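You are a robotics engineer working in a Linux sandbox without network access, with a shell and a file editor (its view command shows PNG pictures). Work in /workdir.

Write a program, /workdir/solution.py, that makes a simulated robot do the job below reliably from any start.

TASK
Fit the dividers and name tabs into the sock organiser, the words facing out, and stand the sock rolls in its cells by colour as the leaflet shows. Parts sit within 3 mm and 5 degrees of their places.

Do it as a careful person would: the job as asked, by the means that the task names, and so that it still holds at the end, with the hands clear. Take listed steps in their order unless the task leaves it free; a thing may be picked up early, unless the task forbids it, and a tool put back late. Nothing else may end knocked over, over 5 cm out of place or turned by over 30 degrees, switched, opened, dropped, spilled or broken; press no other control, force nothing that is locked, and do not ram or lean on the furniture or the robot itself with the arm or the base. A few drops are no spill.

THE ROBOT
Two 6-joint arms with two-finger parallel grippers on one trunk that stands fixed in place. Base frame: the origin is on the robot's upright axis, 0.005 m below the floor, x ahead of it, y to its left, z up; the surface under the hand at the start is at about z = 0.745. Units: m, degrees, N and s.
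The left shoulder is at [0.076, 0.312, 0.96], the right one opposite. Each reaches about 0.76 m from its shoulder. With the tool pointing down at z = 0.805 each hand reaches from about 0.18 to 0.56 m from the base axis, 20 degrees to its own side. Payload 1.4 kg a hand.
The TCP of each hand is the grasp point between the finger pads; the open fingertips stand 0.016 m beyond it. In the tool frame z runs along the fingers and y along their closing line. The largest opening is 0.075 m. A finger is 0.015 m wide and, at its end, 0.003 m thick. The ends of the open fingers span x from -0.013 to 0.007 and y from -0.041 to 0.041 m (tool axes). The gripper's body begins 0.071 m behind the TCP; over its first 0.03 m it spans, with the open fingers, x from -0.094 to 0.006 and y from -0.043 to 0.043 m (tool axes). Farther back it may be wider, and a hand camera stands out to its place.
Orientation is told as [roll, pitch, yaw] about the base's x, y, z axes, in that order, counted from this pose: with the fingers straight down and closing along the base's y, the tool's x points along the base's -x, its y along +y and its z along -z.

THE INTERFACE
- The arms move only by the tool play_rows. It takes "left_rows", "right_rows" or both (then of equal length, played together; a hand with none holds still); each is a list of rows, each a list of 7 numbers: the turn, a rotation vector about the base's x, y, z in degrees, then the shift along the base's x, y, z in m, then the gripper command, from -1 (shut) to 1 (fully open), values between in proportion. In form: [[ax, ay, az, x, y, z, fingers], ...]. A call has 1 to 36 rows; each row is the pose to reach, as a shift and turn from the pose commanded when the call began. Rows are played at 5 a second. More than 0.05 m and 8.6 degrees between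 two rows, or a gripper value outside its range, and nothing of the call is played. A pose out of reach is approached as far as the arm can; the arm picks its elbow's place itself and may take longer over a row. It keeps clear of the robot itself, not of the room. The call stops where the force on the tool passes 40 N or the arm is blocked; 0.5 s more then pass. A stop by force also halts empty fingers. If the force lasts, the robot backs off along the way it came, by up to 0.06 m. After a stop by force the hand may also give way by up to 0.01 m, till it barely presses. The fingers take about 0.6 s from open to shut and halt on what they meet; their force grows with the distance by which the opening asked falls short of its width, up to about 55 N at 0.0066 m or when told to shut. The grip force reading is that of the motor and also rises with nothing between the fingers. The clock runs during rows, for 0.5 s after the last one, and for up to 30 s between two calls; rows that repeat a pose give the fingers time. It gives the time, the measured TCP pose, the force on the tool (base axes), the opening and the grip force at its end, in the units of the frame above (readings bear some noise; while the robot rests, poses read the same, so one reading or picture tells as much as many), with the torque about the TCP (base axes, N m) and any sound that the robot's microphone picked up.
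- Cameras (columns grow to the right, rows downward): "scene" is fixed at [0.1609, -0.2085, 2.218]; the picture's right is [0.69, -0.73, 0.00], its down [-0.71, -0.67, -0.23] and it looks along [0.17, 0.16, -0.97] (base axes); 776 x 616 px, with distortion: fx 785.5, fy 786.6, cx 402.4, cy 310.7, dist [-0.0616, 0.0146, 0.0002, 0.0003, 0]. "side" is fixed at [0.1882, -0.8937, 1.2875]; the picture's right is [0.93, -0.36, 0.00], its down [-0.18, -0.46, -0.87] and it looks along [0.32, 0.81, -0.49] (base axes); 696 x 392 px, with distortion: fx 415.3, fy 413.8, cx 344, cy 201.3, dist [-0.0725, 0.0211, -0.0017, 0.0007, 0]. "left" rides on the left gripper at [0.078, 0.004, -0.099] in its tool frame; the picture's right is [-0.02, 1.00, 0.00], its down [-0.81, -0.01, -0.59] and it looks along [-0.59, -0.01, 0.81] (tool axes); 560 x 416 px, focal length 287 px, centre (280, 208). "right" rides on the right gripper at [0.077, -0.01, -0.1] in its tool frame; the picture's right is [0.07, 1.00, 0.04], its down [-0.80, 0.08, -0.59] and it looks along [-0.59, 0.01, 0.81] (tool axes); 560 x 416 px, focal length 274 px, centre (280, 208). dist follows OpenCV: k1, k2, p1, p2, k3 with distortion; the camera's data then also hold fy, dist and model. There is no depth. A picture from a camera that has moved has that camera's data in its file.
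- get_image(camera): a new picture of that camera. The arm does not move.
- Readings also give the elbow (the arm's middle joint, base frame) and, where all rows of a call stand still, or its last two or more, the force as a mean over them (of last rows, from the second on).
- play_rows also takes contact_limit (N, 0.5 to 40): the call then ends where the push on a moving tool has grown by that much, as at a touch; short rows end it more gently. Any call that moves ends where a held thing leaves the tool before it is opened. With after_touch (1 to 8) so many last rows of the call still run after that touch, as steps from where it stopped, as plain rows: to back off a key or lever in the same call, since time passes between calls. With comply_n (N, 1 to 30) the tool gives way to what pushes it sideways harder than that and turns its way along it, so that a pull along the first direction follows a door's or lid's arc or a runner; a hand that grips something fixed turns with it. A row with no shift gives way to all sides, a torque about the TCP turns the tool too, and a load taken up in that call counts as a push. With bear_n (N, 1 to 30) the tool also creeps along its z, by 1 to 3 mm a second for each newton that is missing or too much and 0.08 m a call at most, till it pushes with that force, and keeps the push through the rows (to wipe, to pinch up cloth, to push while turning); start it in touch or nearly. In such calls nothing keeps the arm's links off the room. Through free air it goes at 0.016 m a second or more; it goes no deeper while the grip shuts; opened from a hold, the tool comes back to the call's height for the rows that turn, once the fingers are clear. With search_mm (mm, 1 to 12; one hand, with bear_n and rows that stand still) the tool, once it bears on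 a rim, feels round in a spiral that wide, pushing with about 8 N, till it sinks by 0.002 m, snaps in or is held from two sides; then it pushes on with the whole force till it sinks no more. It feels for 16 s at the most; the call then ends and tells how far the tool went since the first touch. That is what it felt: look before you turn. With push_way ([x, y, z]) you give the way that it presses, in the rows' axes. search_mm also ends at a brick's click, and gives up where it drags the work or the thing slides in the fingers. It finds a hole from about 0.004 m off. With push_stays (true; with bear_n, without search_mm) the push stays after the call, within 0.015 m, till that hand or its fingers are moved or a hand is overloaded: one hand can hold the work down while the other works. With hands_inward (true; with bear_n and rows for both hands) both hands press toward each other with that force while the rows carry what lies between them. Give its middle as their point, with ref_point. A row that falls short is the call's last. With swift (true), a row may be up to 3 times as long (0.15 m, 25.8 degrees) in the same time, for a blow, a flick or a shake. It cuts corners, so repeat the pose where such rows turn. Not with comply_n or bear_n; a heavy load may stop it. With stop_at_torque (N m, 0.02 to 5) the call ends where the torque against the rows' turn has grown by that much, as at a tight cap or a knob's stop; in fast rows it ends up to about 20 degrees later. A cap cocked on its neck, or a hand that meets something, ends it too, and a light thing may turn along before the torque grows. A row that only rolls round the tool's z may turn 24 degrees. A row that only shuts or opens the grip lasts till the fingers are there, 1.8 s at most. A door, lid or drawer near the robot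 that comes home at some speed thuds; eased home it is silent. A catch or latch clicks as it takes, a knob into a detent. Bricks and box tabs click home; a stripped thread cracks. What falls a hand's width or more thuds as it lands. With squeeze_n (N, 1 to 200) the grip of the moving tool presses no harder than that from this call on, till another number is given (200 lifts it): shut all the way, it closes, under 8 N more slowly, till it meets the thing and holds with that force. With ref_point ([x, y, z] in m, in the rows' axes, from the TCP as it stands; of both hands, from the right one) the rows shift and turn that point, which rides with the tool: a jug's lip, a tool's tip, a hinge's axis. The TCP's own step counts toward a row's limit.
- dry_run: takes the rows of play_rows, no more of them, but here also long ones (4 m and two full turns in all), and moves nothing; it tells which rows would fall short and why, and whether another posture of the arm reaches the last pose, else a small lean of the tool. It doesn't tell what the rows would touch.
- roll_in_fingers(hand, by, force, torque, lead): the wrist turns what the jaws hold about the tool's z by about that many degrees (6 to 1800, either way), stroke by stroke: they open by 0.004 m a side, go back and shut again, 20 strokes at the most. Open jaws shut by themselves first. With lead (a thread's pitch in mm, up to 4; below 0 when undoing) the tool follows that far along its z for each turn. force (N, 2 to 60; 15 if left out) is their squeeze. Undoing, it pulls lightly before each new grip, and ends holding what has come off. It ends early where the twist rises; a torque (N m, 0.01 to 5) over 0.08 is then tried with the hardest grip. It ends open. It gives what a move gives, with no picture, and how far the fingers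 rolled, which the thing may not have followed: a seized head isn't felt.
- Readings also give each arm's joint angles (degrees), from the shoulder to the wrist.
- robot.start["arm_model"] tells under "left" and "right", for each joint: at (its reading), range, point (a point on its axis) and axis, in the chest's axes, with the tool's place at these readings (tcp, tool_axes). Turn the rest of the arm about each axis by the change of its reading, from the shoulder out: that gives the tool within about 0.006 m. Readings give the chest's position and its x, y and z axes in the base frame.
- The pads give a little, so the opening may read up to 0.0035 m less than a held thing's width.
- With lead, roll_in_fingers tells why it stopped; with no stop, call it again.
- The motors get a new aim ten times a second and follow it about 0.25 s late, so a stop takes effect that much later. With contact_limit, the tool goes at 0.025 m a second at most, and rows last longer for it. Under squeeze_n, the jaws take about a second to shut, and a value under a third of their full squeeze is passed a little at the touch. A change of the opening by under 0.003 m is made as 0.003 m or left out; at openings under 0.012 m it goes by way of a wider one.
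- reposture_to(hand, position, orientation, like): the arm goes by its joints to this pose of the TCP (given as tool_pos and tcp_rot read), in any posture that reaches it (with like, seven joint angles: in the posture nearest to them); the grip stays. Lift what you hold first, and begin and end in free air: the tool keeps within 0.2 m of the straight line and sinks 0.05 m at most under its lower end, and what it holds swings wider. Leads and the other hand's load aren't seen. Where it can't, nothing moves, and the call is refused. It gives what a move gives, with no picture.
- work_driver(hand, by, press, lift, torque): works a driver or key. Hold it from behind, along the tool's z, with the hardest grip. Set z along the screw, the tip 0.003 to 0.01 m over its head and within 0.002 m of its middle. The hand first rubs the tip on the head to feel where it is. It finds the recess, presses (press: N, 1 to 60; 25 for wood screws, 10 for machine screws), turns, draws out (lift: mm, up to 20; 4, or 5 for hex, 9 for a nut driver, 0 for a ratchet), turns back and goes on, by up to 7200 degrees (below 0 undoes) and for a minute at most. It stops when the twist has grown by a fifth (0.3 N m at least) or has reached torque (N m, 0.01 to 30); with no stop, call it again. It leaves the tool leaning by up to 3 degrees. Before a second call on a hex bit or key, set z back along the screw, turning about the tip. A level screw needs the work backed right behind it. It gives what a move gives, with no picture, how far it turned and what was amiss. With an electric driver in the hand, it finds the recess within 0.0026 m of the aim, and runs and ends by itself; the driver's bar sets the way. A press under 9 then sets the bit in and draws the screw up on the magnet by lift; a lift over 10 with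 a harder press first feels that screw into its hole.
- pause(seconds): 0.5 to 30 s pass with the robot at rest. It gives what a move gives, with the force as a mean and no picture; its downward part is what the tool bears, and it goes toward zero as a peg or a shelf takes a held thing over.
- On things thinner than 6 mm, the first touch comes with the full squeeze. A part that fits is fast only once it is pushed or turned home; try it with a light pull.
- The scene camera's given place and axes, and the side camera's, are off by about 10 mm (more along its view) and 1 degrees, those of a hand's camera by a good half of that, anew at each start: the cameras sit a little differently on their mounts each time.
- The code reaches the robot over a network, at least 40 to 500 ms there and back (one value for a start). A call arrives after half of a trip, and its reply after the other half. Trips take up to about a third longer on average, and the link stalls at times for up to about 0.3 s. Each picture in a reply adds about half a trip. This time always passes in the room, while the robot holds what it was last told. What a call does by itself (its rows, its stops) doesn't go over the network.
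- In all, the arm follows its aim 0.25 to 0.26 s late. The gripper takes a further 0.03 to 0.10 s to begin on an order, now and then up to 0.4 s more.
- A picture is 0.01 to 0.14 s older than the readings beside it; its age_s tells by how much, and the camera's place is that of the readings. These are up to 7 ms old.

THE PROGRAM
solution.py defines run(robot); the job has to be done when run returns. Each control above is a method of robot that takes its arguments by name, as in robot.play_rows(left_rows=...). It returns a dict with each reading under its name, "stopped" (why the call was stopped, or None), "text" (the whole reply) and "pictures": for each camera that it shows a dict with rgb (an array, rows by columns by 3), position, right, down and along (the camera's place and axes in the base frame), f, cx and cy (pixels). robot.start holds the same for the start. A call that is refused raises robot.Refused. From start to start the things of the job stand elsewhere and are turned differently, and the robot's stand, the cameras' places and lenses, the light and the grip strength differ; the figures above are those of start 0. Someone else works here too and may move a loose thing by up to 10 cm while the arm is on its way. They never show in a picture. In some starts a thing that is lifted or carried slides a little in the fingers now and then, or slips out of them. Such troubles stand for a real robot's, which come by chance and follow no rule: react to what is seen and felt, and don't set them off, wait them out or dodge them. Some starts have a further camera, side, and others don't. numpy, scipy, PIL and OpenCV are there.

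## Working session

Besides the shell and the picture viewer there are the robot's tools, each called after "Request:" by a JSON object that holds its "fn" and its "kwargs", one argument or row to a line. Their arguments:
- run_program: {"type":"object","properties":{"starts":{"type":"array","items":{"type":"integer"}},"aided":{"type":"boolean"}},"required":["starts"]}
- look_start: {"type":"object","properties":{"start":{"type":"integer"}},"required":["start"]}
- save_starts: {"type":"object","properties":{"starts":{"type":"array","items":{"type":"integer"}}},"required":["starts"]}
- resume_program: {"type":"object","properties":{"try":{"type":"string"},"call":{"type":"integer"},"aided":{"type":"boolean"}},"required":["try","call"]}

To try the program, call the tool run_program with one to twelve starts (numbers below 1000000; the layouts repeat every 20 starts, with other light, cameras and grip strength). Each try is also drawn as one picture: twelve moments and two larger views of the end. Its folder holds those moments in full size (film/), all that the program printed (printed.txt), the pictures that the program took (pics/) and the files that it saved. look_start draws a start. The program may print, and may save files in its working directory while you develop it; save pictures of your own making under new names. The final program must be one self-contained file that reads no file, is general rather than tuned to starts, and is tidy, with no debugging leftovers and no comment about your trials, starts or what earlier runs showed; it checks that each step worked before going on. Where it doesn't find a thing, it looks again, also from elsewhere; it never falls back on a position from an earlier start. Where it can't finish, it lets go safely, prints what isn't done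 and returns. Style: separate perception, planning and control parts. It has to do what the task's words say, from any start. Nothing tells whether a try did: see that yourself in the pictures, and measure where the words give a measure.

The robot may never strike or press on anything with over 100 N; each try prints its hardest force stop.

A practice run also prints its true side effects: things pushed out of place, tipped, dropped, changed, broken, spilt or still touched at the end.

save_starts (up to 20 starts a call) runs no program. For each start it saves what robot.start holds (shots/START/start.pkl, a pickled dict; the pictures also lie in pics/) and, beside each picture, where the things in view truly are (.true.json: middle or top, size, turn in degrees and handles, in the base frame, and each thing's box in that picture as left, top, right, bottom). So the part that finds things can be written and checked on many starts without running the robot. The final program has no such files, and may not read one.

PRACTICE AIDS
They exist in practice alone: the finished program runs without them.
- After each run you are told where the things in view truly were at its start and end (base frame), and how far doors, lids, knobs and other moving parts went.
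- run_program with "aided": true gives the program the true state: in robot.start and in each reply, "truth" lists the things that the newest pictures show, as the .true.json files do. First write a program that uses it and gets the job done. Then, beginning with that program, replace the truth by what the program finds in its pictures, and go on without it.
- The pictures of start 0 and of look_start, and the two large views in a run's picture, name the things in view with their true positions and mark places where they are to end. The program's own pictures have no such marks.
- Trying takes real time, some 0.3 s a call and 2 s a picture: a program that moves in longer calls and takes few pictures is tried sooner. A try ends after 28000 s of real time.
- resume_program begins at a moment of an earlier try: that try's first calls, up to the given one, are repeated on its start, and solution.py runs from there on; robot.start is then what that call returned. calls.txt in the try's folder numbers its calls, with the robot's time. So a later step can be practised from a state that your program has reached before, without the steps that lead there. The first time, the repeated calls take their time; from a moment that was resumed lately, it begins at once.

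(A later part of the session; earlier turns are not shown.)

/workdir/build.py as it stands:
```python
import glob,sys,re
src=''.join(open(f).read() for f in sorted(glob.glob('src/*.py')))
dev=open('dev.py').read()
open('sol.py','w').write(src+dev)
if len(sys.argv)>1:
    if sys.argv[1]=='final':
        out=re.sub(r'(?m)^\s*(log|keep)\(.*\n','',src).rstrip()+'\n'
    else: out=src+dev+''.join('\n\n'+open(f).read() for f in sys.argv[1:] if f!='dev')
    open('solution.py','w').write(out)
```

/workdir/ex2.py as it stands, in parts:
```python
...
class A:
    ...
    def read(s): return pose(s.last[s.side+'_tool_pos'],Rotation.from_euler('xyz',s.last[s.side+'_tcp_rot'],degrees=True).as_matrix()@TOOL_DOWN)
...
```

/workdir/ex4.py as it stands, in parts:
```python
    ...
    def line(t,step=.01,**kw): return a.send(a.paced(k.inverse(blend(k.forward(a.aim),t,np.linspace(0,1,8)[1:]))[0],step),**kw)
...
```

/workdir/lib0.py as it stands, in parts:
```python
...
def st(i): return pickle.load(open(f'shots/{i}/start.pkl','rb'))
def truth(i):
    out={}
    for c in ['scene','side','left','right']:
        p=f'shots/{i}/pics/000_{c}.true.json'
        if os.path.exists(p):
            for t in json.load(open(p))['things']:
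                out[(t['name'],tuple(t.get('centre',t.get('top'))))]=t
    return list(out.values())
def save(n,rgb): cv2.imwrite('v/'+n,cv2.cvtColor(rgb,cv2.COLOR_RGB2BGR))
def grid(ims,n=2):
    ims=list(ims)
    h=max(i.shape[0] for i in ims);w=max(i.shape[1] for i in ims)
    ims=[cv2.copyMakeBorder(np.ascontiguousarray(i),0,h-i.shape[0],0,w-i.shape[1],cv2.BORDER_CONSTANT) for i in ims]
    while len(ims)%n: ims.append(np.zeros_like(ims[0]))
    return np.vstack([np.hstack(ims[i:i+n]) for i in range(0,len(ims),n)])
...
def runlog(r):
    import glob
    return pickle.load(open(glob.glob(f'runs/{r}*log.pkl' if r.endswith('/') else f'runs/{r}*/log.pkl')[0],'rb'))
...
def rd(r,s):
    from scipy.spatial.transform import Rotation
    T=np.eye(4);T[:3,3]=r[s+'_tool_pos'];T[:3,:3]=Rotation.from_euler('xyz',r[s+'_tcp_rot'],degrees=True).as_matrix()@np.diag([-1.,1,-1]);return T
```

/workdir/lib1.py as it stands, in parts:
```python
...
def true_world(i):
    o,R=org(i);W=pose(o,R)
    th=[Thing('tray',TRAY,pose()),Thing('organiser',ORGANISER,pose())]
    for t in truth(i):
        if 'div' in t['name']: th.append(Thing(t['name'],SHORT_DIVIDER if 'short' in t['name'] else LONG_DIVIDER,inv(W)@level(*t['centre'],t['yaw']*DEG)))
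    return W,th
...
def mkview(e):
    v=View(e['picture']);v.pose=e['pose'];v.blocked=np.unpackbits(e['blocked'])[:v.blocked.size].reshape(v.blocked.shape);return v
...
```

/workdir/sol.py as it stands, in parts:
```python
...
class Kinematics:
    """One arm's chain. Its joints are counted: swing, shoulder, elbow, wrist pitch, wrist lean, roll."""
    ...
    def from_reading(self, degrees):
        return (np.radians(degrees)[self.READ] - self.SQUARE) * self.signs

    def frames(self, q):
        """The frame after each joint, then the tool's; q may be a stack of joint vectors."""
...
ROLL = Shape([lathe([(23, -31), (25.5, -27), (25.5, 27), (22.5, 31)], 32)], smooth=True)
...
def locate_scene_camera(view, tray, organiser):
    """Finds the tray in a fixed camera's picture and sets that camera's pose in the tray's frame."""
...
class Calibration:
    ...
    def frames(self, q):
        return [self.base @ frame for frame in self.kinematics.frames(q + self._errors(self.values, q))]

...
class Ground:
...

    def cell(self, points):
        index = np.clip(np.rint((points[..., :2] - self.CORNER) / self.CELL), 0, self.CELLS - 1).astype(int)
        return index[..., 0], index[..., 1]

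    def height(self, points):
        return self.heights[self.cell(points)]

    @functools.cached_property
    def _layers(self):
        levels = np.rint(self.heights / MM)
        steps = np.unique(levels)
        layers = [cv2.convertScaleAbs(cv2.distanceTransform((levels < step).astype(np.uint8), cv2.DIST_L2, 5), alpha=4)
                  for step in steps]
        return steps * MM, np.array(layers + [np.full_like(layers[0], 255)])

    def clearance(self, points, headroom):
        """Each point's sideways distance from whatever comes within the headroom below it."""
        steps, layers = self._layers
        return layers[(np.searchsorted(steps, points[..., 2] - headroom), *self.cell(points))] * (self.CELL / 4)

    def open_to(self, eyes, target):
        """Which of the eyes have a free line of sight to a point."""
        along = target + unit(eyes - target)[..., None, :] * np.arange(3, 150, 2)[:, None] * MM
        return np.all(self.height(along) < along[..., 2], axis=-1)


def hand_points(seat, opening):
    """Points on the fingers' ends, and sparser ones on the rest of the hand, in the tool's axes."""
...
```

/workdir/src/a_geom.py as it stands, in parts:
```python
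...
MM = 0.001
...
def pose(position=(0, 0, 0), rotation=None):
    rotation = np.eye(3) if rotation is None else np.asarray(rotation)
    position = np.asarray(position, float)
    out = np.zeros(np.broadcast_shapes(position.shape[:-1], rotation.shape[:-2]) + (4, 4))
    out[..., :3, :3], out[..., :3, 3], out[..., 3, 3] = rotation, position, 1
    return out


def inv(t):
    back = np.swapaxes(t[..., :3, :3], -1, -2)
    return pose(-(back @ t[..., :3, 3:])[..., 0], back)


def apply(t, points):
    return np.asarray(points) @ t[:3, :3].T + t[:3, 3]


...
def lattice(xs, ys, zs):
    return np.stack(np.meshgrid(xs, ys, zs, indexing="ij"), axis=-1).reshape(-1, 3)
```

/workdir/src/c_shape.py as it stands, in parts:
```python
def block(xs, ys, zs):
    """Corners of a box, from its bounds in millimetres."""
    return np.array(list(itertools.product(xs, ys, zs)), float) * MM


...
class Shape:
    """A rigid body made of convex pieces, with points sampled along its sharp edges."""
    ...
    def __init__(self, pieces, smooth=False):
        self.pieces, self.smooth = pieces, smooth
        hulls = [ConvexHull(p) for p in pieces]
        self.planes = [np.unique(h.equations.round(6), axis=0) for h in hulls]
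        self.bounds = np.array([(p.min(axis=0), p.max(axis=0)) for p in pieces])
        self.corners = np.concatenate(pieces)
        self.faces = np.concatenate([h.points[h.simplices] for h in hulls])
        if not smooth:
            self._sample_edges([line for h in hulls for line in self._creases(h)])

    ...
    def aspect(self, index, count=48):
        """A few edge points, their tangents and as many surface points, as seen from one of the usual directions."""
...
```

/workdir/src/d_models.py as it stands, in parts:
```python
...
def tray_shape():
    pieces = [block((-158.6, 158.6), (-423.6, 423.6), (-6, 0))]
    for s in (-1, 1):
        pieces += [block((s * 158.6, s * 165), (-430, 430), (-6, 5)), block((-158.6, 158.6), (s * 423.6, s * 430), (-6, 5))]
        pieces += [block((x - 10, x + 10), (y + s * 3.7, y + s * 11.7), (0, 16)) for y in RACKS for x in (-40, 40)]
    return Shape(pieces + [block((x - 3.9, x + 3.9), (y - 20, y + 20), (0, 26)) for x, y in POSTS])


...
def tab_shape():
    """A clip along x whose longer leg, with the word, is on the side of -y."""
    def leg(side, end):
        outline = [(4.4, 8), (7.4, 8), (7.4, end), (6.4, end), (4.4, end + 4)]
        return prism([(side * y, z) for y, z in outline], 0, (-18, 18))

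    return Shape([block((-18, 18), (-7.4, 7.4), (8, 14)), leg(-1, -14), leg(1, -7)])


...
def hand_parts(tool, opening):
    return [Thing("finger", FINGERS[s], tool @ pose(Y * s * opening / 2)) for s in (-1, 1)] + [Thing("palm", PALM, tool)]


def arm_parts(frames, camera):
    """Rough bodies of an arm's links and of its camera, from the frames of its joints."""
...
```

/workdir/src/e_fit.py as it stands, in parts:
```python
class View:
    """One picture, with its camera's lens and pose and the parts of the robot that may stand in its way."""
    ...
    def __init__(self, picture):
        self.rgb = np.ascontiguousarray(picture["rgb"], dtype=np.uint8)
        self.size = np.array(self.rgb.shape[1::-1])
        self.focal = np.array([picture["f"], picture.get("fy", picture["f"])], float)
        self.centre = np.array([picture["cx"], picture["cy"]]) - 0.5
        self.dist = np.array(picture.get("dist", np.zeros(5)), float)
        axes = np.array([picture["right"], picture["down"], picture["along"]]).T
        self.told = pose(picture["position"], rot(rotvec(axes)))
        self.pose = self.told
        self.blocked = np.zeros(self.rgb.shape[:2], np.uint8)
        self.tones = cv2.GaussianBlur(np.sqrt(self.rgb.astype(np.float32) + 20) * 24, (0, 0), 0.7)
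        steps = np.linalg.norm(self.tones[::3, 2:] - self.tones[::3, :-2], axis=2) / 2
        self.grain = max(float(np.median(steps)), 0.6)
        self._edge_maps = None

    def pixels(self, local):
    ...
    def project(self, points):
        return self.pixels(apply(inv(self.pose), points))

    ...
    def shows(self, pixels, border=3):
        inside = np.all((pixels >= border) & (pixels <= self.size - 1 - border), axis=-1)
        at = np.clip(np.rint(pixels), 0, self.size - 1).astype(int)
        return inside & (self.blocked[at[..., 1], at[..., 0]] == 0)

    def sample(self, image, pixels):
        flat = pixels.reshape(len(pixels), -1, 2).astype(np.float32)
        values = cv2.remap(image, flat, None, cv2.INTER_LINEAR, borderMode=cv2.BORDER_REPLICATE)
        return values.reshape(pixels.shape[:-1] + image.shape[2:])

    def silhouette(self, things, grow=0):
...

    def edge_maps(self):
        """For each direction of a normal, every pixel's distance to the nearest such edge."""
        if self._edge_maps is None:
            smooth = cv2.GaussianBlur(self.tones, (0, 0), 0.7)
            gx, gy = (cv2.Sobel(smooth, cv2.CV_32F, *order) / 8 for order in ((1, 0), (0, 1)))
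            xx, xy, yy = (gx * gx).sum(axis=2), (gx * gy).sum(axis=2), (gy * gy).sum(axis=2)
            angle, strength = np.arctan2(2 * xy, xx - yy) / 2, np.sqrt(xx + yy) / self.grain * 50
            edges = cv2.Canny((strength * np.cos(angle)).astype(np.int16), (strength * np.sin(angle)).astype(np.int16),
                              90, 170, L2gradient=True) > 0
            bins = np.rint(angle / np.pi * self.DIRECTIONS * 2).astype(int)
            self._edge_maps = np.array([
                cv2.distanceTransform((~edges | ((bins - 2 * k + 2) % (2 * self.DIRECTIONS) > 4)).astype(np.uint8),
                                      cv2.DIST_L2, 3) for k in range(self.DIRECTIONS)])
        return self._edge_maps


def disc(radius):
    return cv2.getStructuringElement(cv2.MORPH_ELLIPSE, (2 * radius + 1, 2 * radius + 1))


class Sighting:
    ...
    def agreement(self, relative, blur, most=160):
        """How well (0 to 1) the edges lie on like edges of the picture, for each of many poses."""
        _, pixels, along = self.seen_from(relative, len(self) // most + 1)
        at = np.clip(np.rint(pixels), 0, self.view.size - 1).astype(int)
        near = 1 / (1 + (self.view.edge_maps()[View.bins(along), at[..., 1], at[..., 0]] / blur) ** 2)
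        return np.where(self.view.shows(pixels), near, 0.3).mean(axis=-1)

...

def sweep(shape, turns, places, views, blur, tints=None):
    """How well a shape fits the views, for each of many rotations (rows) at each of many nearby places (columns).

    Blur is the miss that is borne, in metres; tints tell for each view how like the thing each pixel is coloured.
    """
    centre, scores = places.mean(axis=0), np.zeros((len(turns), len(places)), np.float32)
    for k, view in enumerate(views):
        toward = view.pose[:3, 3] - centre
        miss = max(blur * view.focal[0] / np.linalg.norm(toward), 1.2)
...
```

View /workdir/v/a.png

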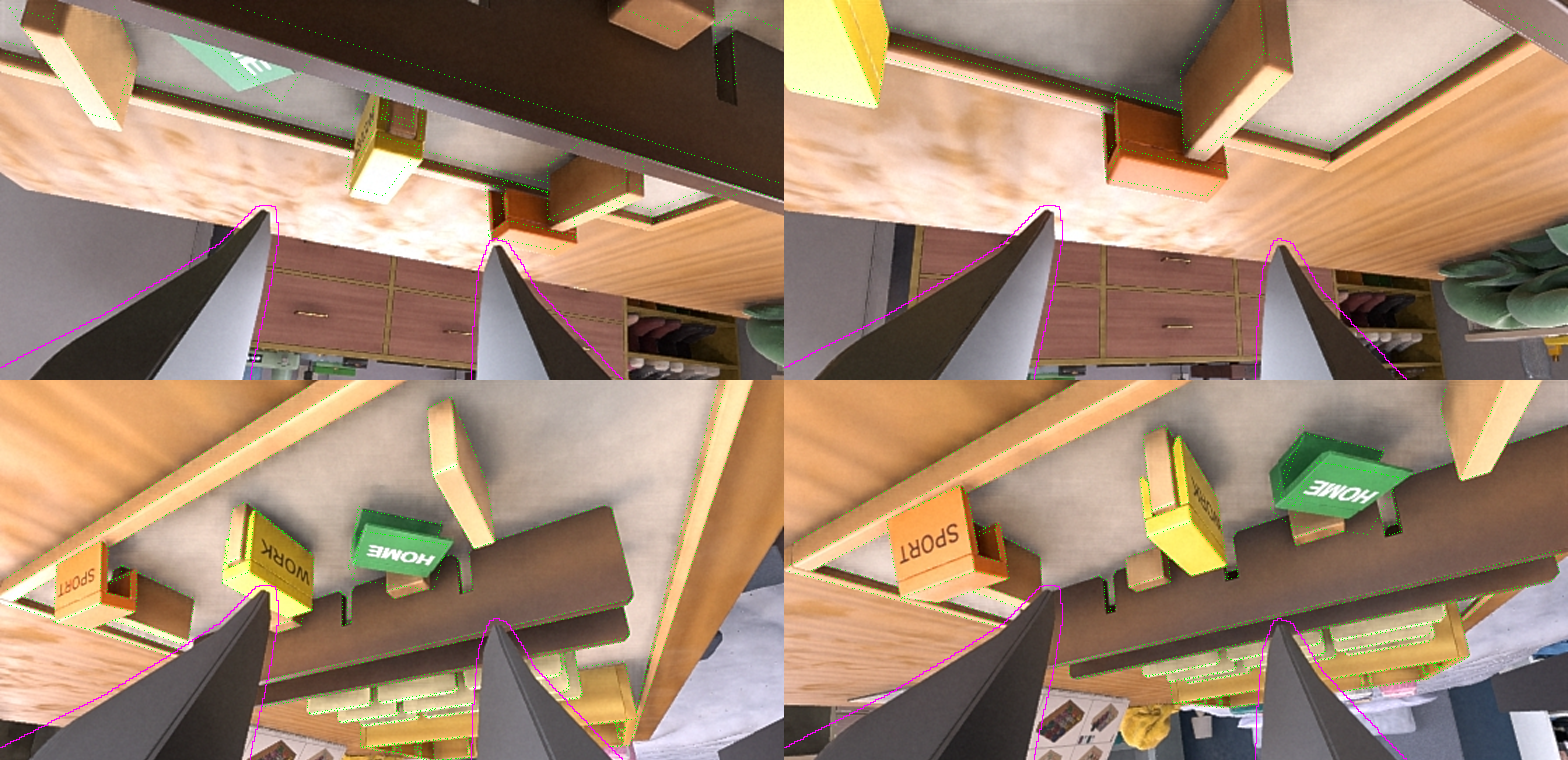

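```bash
cd /workdir && python3 - <<'E'
s=open('src/d_models.py').read()
s=s.replace("[(4.4, 8), (7.4, 8), (7.4, end), (6.4, end), (4.4, end + 4)]","[(4.5, 8.3), (7.3, 8.3), (7.3, end), (6.8, end), (4.5, end + 3)]").replace("block((-18, 18), (-7.4, 7.4), (8, 14)), leg(-1, -14), leg(1, -7)","block((-18, 18), (-7.3, 7.3), (8.3, 14)), leg(-1, -14), leg(1, -6)")
s=s.replace("(-6, 5)","(-5, 4.6)").replace("(-6, 0)","(-5, 0)").replace("158.6","158.4").replace("423.6","423.5").replace("(y - 20, y + 20), (0, 26)","(y - 19.7, y + 19.7), (0, 25.7)").replace("(x - 10, x + 10)","(x - 9.8, x + 9.8)").replace("(0, 16))","(0, 15.8))")
open('src/d_models.py','w').write(s)
s=open('src/e_fit.py').read()
a=s.index("def sweep")
s=s[:a]+'''def sweep(shape, turns, places, views, blur, colour=None):
    """How well a shape fits the views, for each of many rotations (rows) at each of many nearby places (columns)."""
    centre, scores = places.mean(axis=0), np.zeros((len(turns), len(places)), np.float32)
    for view in views:
        toward, spots = view.pose[:3, 3] - centre, view.project(places)
        scale = view.focal[0] / max(apply(inv(view.pose), centre)[2], 0.08)
        miss, reach = max(blur * scale, 1.2), min(1.5 * shape.radius * scale, 500)
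        step = max(int(miss * 0.7), 1)
        low = np.floor(np.maximum(spots.min(axis=0) - reach, -300))
        high = np.clip(spots.max(axis=0) + reach, low + 9, view.size + 300)
        window = np.stack(np.meshgrid(*(np.arange(a, max(b, a + 9), step) for a, b in zip(low, high))), axis=-1)
        at = np.clip(window, 0, view.size - 1).astype(int)
        maps = 1 / (1 + (view.edge_maps[:, at[..., 1], at[..., 0]] / miss) ** 2)
        if colour:
            maps = np.concatenate([maps, likeness(view.colours[at[..., 1], at[..., 0]], colour)[None]])
        values = (np.where(view.shows(window), maps, 0.4) * 255).astype(np.uint8).ravel()

        def address(pixels):
            return (np.rint(pixels / step) @ (1, window.shape[1])).astype(np.int32)

        shifts, which = np.unique(address(spots - view.project(centre)), return_inverse=True)
        batch = max(1, 40000 // len(shifts))
        for first in range(0, len(turns), batch):
            some = turns[first:first + batch]
            aspects = np.array([shape.aspect(int(index)) for index in (toward @ some @ Shape.OUTLOOKS.T).argmax(axis=1)])
            points, tangents, skin = np.moveaxis(aspects @ np.swapaxes(some, 1, 2)[:, None], 1, 0)
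            pixels = view.project(centre + points)
            layers = View.bins(view.project(centre + points + tangents * MM) - pixels)
            if colour:
                pixels = np.concatenate([pixels, view.project(centre + skin[:, ::3])], axis=1)
                layers = np.concatenate([layers, np.full_like(layers[:, ::3], View.DIRECTIONS)], axis=1)
            probes = (address(pixels - low) + layers * maps[0].size).astype(np.int32)
            found = values.take(probes[..., None] + shifts, mode="clip").sum(axis=1, dtype=np.uint16)
            scores[first:first + batch] += found[:, which] / np.float32(255 * probes.shape[1] * len(views))
    return scores


'''
a=s.index("    def edge_maps");b=s.index("def disc")
s=s[:a]+'''    @functools.cached_property
    def colours(self):
        """Hue in degrees, saturation and brightness."""
        return cv2.cvtColor(cv2.GaussianBlur(self.rgb.astype(np.float32) / 255, (0, 0), 0.8), cv2.COLOR_RGB2HSV)

    @functools.cached_property
    def edge_maps(self):
        """For each direction of a normal, every pixel's distance to the nearest such edge."""
        smooth = cv2.GaussianBlur(self.tones, (0, 0), 0.7)
        gx, gy = (cv2.Sobel(smooth, cv2.CV_32F, *order) / 8 for order in ((1, 0), (0, 1)))
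        xx, xy, yy = (gx * gx).sum(axis=2), (gx * gy).sum(axis=2), (gy * gy).sum(axis=2)
        angle, strength = np.arctan2(2 * xy, xx - yy) / 2, np.sqrt(xx + yy) / self.grain * 50
        edges = cv2.Canny((strength * np.cos(angle)).astype(np.int16), (strength * np.sin(angle)).astype(np.int16),
                          90, 170, L2gradient=True) > 0
        bins = np.rint(angle / np.pi * self.DIRECTIONS * 2).astype(np.int16)
        return np.array([cv2.distanceTransform((~edges | ((bins - 2 * k + 2) % (2 * self.DIRECTIONS) > 4)).astype(np.uint8),
                                               cv2.DIST_L2, 3) for k in range(self.DIRECTIONS)])


'''+s[b:]
s=s.replace("        self._edge_maps = None\n","").replace("edge_maps()","edge_maps")
open('src/e_fit.py','w').write(s)
s=open('src/c_shape.py').read()
s=s.replace("        self.faces =","        self.radius = np.linalg.norm(self.corners, axis=1).max()\n        self.faces =")
open('src/c_shape.py','w').write(s)
E
python3 build.py; cat > t21.py <<'E'
from lib1 import *
out=[]
def add(i,p,r,cams):
    W,th=true_world(i);v=View(p);parts=[]
    for s in('left','right'):
        if r:
            k=Kinematics(st(i),s);F=k.frames(k.from_reading(r[s+'_joint angles']));parts+=hand_parts(F[-1],.075)+arm_parts(F,F[-1]@inv(rd(st(i),s))@View(st(i)['pictures'][s]).told)
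    v.blocked=v.silhouette(parts,14);locate_scene_camera(v,*th[:2])
    T=v.pose;v.pose=W@T;v.blocked=v.silhouette(parts,6);out.append(dict(i=i,picture=p,pose=T,blocked=np.packbits(v.blocked)))
for i in range(20): d=st(i);add(i,d['pictures']['scene'],d,None)
for i in(1,4,7,11): l=[l for l in runlog(f'004_start{i}/') if l[0]=='pic'][0];add(i,l[2],l[3],None)
for i in (2,10,13,15,17,18): e=runlog(f'009_start{i}/')[0];e['i']=i;out.append(e)
pickle.dump(out,open('v/scenes.pkl','wb'))
E
python3 t21.py; cat > t22.py <<'E'
from lib1 import *
ims=[]
for e in pickle.load(open('v/scenes.pkl','rb'))[:20]:
    v=mkview(e);g=np.stack(np.meshgrid(np.arange(.28,-.2,-.0018),np.arange(.5,-.52,-.0018),[.03],indexing='ij'),-1)[:,:,0]
    im=v.sample(v.rgb,v.project(g));ims.append(np.hstack([im[:,:225],im[:,-160:]]))
save('a.png',grid(ims,4))
E
python3 t22.py
```

```text
(no output)
```

View /workdir/v/a.png

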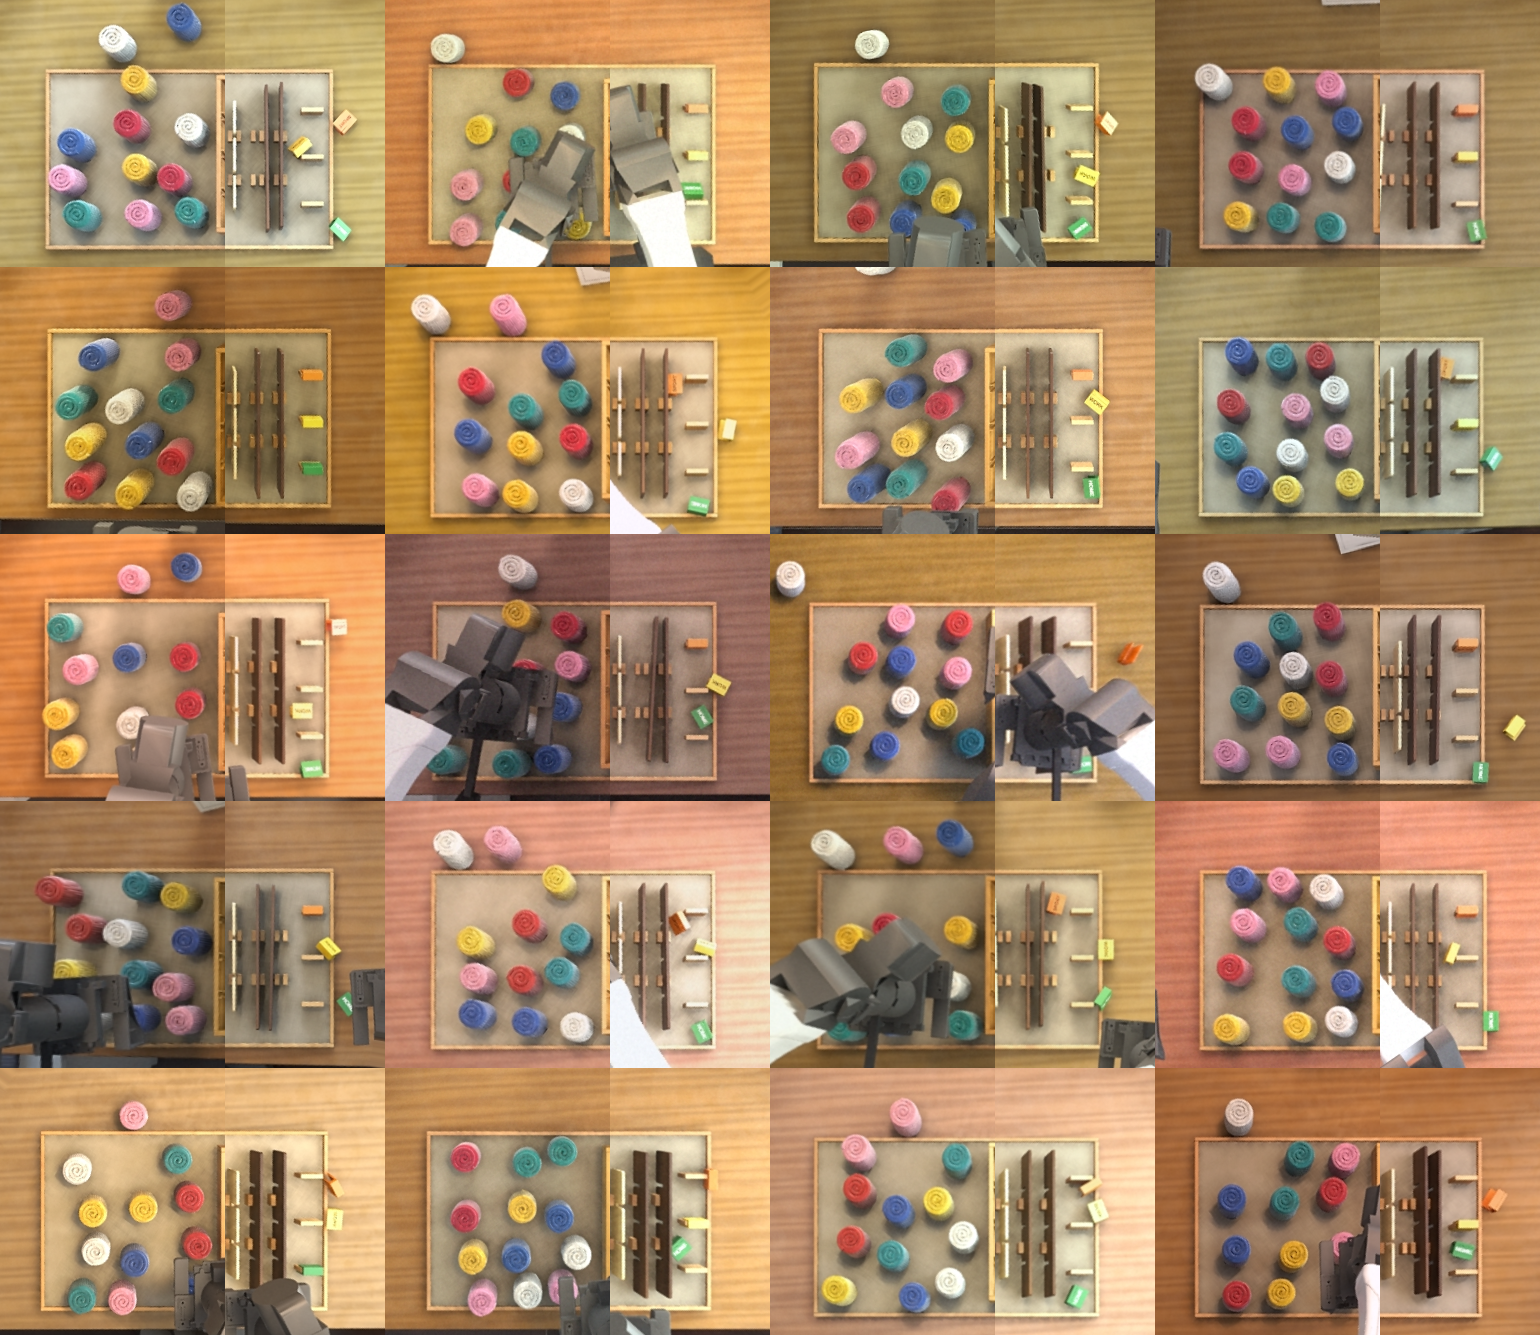

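```bash
cd /workdir && cat > t23.py <<'E'
from lib1 import *
rows=[];tabs={}
for e in pickle.load(open('v/scenes.pkl','rb')):
    v=mkview(e);W,th=true_world(e['i']);t0=time.time();P=[];S=[]
    for x in np.arange(-.2,.38,.12):
        for y in np.arange(0.06,.66,.12):
            p=lattice(x+np.arange(0,.12,.002),y+np.arange(0,.12,.002),[.031]);P.append(p);S.append(sweep(ROLL,np.eye(3)[None],p,[v],.002)[0])
    P=np.concatenate(P);S=np.concatenate(S);F=[]
    for k in range(15):
        b=S.argmax();F.append((S[b],P[b]));S[np.linalg.norm(P-P[b],axis=1)<.045]=0
    fl=np.median(v.sample(v.rgb,v.project(lattice(np.arange(-.15,.15,.01),np.r_[-.42:-.12:.01,.12:.42:.01],[0]))),axis=0)
    print(e['i'],[int(f[0]*100) for f in F],round(time.time()-t0,1),fl)
    for s,p in F[:12]:
        px=v.project(p+lattice(*[np.arange(-14,15,2)*MM]*2,[.03]))
        if s>.62 and v.shows(px).all(): rows.append(cv2.cvtColor(np.median(v.sample(v.rgb,px),axis=0).astype(np.float32)[None,None]/255,cv2.COLOR_RGB2HSV)[0,0])
    for t in truth(e['i']):
        if 'tab' in t['name']:
            px=v.project(apply(inv(W),t['centre'])+lattice(*[np.arange(-5,6,2)*MM]*2,[.008]))
            if v.shows(px).all(): tabs.setdefault(t['name'],[]).append(np.median(v.sample(v.colours,px),axis=0))
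im=np.full((620,1480,3),255,np.uint8)
for h in range(0,361,30): cv2.line(im,(20+h*4,0),(20+h*4,600),(200,200,200));cv2.putText(im,str((h-60)%360),(10+h*4,615),0,.4,(0,0,0))
for s in range(11): cv2.line(im,(0,600-s*58),(1480,600-s*58),(220,220,220))
def dot(c,m):
    col=(cv2.cvtColor(np.float32(c)[None,None],cv2.COLOR_HSV2RGB)[0,0]*230).tolist();cv2.drawMarker(im,(int(20+(c[0]+60)%360*4),int(600-c[1]*580)),col,m,7,2)
for c in rows: dot(c,cv2.MARKER_SQUARE)
for n in tabs:
    for c in tabs[n]: dot(c,cv2.MARKER_TILTED_CROSS)
save('a.png',im)
E
python3 t23.py
```

```text
0 [74, 72, 70, 66, 66, 62, 58, 57, 55, 53, 52, 51, 50, 46, 46] 0.3 [173.  158.5 135. ]
1 [81, 63, 63, 60, 60, 56, 53, 46, 45, 44, 44, 44, 42, 42, 42] 0.2 [172. 155. 118.]
2 [77, 74, 72, 71, 71, 69, 68, 66, 62, 61, 56, 51, 51, 50, 50] 0.2 [146.5 132.   97. ]
3 [80, 79, 68, 65, 64, 63, 62, 57, 57, 56, 56, 48, 47, 46, 44] 0.2 [140. 118. 102.]
4 [75, 70, 70, 68, 67, 67, 66, 66, 65, 64, 64, 63, 48, 47, 46] 0.2 [135. 110.  72.]
5 [78, 77, 73, 72, 71, 69, 65, 64, 64, 63, 62, 55, 46, 45, 42] 0.2 [180. 145. 109.]
6 [75, 70, 70, 70, 70, 67, 64, 64, 64, 63, 56, 54, 49, 44, 42] 0.2 [165.  142.  111.5]
7 [74, 72, 67, 66, 65, 65, 63, 62, 60, 59, 58, 56, 48, 44, 44] 0.2 [145. 141. 119.]
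8 [76, 75, 75, 74, 69, 68, 65, 64, 60, 59, 57, 50, 48, 48, 47] 0.2 [177. 140. 109.]
9 [66, 61, 60, 59, 56, 54, 51, 50, 47, 44, 43, 43, 42, 42, 42] 0.2 [111.  88.  77.]
10 [78, 77, 72, 67, 67, 61, 58, 57, 53, 53, 52, 51, 45, 44, 43] 0.2 [158. 129. 106.]
11 [78, 68, 68, 66, 65, 63, 63, 62, 61, 57, 54, 53, 48, 47, 43] 0.2 [142. 119. 103.]
12 [70, 69, 65, 64, 56, 55, 55, 53, 52, 46, 46, 45, 44, 43, 43] 0.2 [123. 105.  85.]
13 [75, 73, 73, 67, 65, 64, 63, 63, 62, 56, 55, 54, 53, 45, 42] 0.2 [185. 158. 136.]
14 [74, 70, 63, 56, 56, 52, 50, 49, 48, 45, 45, 44, 43, 42, 42] 0.2 [140.5 122.   93. ]
15 [77, 75, 75, 70, 65, 65, 62, 61, 60, 56, 54, 53, 46, 45, 44] 0.2 [173. 141. 117.]
16 [74, 74, 72, 67, 65, 65, 64, 63, 62, 62, 60, 46, 43, 43, 43] 0.2 [188.  157.  113.5]
17 [74, 73, 72, 71, 70, 69, 69, 66, 62, 62, 61, 55, 48, 47, 43] 0.2 [160. 140. 114.]
18 [75, 70, 69, 69, 65, 65, 62, 61, 60, 53, 51, 50, 49, 45, 45] 0.2 [174.  154.5 124. ]
19 [77, 71, 70, 67, 66, 65, 59, 59, 57, 55, 49, 44, 43, 43, 43] 0.2 [146. 113.  89.]
1 [78, 72, 71, 69, 69, 68, 66, 65, 63, 62, 59, 59, 48, 47, 44] 0.2 [187. 165. 119.]
4 [74, 70, 70, 68, 67, 67, 67, 66, 65, 65, 64, 64, 47, 47, 47] 0.2 [137. 112.  73.]
7 [76, 70, 68, 68, 66, 62, 62, 61, 60, 59, 58, 55, 46, 45, 44] 0.2 [149. 144. 123.]
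11 [79, 70, 69, 68, 63, 63, 63, 61, 60, 58, 57, 53, 46, 46, 45] 0.2 [142.  119.5 103. ]
2 [77, 74, 74, 72, 71, 70, 69, 69, 65, 60, 60, 57, 51, 50, 48] 0.2 [154. 141. 104.]
10 [78, 70, 68, 66, 62, 61, 60, 57, 55, 54, 52, 51, 44, 40, 40] 0.2 [166. 138. 112.]
13 [75, 74, 72, 67, 65, 64, 63, 63, 57, 57, 55, 54, 51, 45, 39] 0.2 [186. 158. 136.]
15 [76, 75, 74, 72, 66, 65, 63, 63, 61, 59, 57, 53, 42, 41, 41] 0.2 [173. 142. 114.]
17 [75, 74, 72, 71, 70, 69, 68, 67, 67, 66, 66, 64, 49, 46, 43] 0.2 [165. 145. 119.]
18 [73, 68, 67, 67, 66, 64, 62, 60, 58, 55, 54, 51, 45, 43, 42] 0.2 [174. 155. 125.]
```

View /workdir/v/a.png

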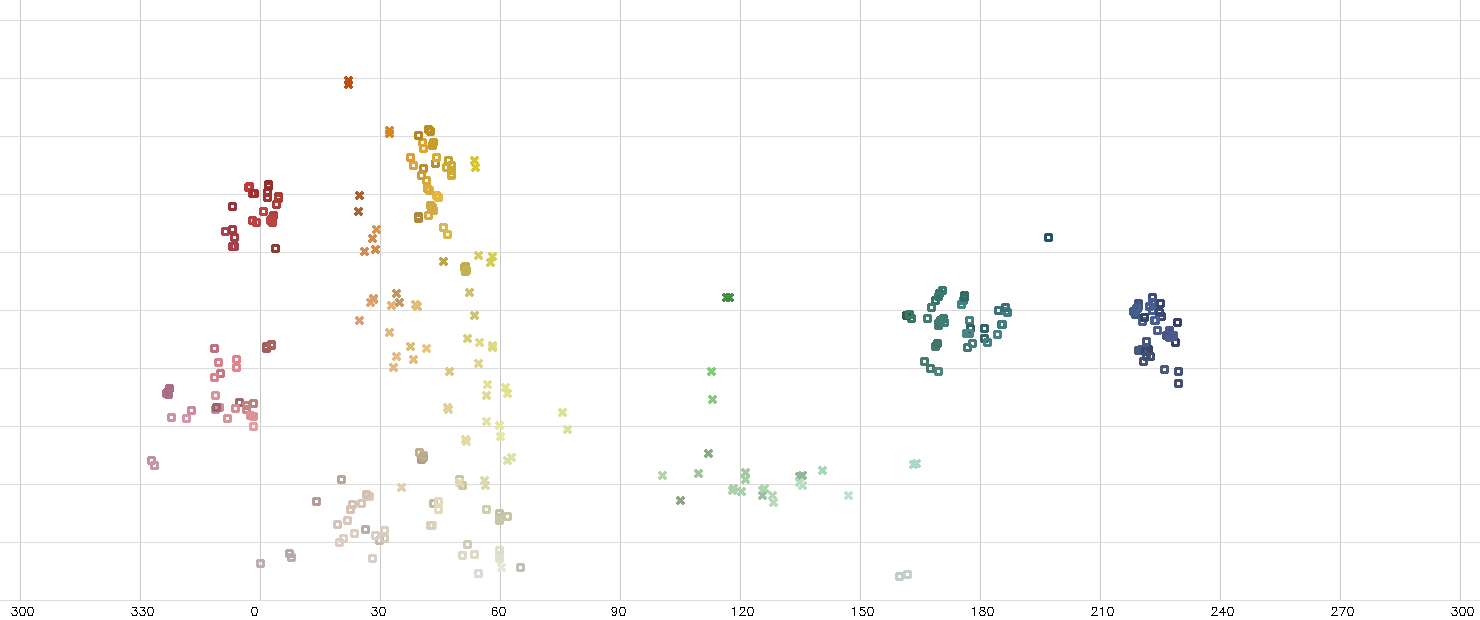

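```bash
cd /workdir && ls && wc -l src/*.py && cat build.py dev.py
```

```text
ba.py
build.py
dev.py
ex1.py
ex2.py
ex3.py
ex4.py
ex5.py
ex_base.py
kin0.py
lib0.py
lib1.py
pics
runs
shots
sol.py
solution.py
src
start0
t1.py
t10.py
t11.py
t12.py
t13.py
t14.py
t15.py
t16.py
t17.py
t18.py
t19.py
t2.py
t20.py
t21.py
t22.py
t23.py
t3.py
t4.py
t5.py
t6.py
t7.py
t8.py
t9.py
v
  111 src/a_geom.py
   64 src/b_kin.py
  133 src/c_shape.py
   86 src/d_models.py
  271 src/e_fit.py
   33 src/f_find.py
   97 src/g_calib.py
  149 src/h_space.py
   89 src/k_arm.py
  102 src/l_crew.py
 1135 total
import glob,sys,re
src=''.join(open(f).read() for f in sorted(glob.glob('src/*.py')))
dev=open('dev.py').read()
open('sol.py','w').write(src+dev)
if len(sys.argv)>1:
    if sys.argv[1]=='final':
        out=re.sub(r'(?m)^\s*(log|keep)\(.*\n','',src).rstrip()+'\n'
    else: out=src+dev+''.join('\n\n'+open(f).read() for f in sys.argv[1:] if f!='dev')
    open('solution.py','w').write(out)


import pickle,time
np.set_printoptions(precision=2,suppress=True,linewidth=170)
KEPT=[]
def log(*a): print(*a)
def keep(name,view,**more):
    KEPT.append(dict(name=name,picture={k:v for k,v in view.picture.items()},pose=view.pose,blocked=np.packbits(view.blocked),**more))
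```

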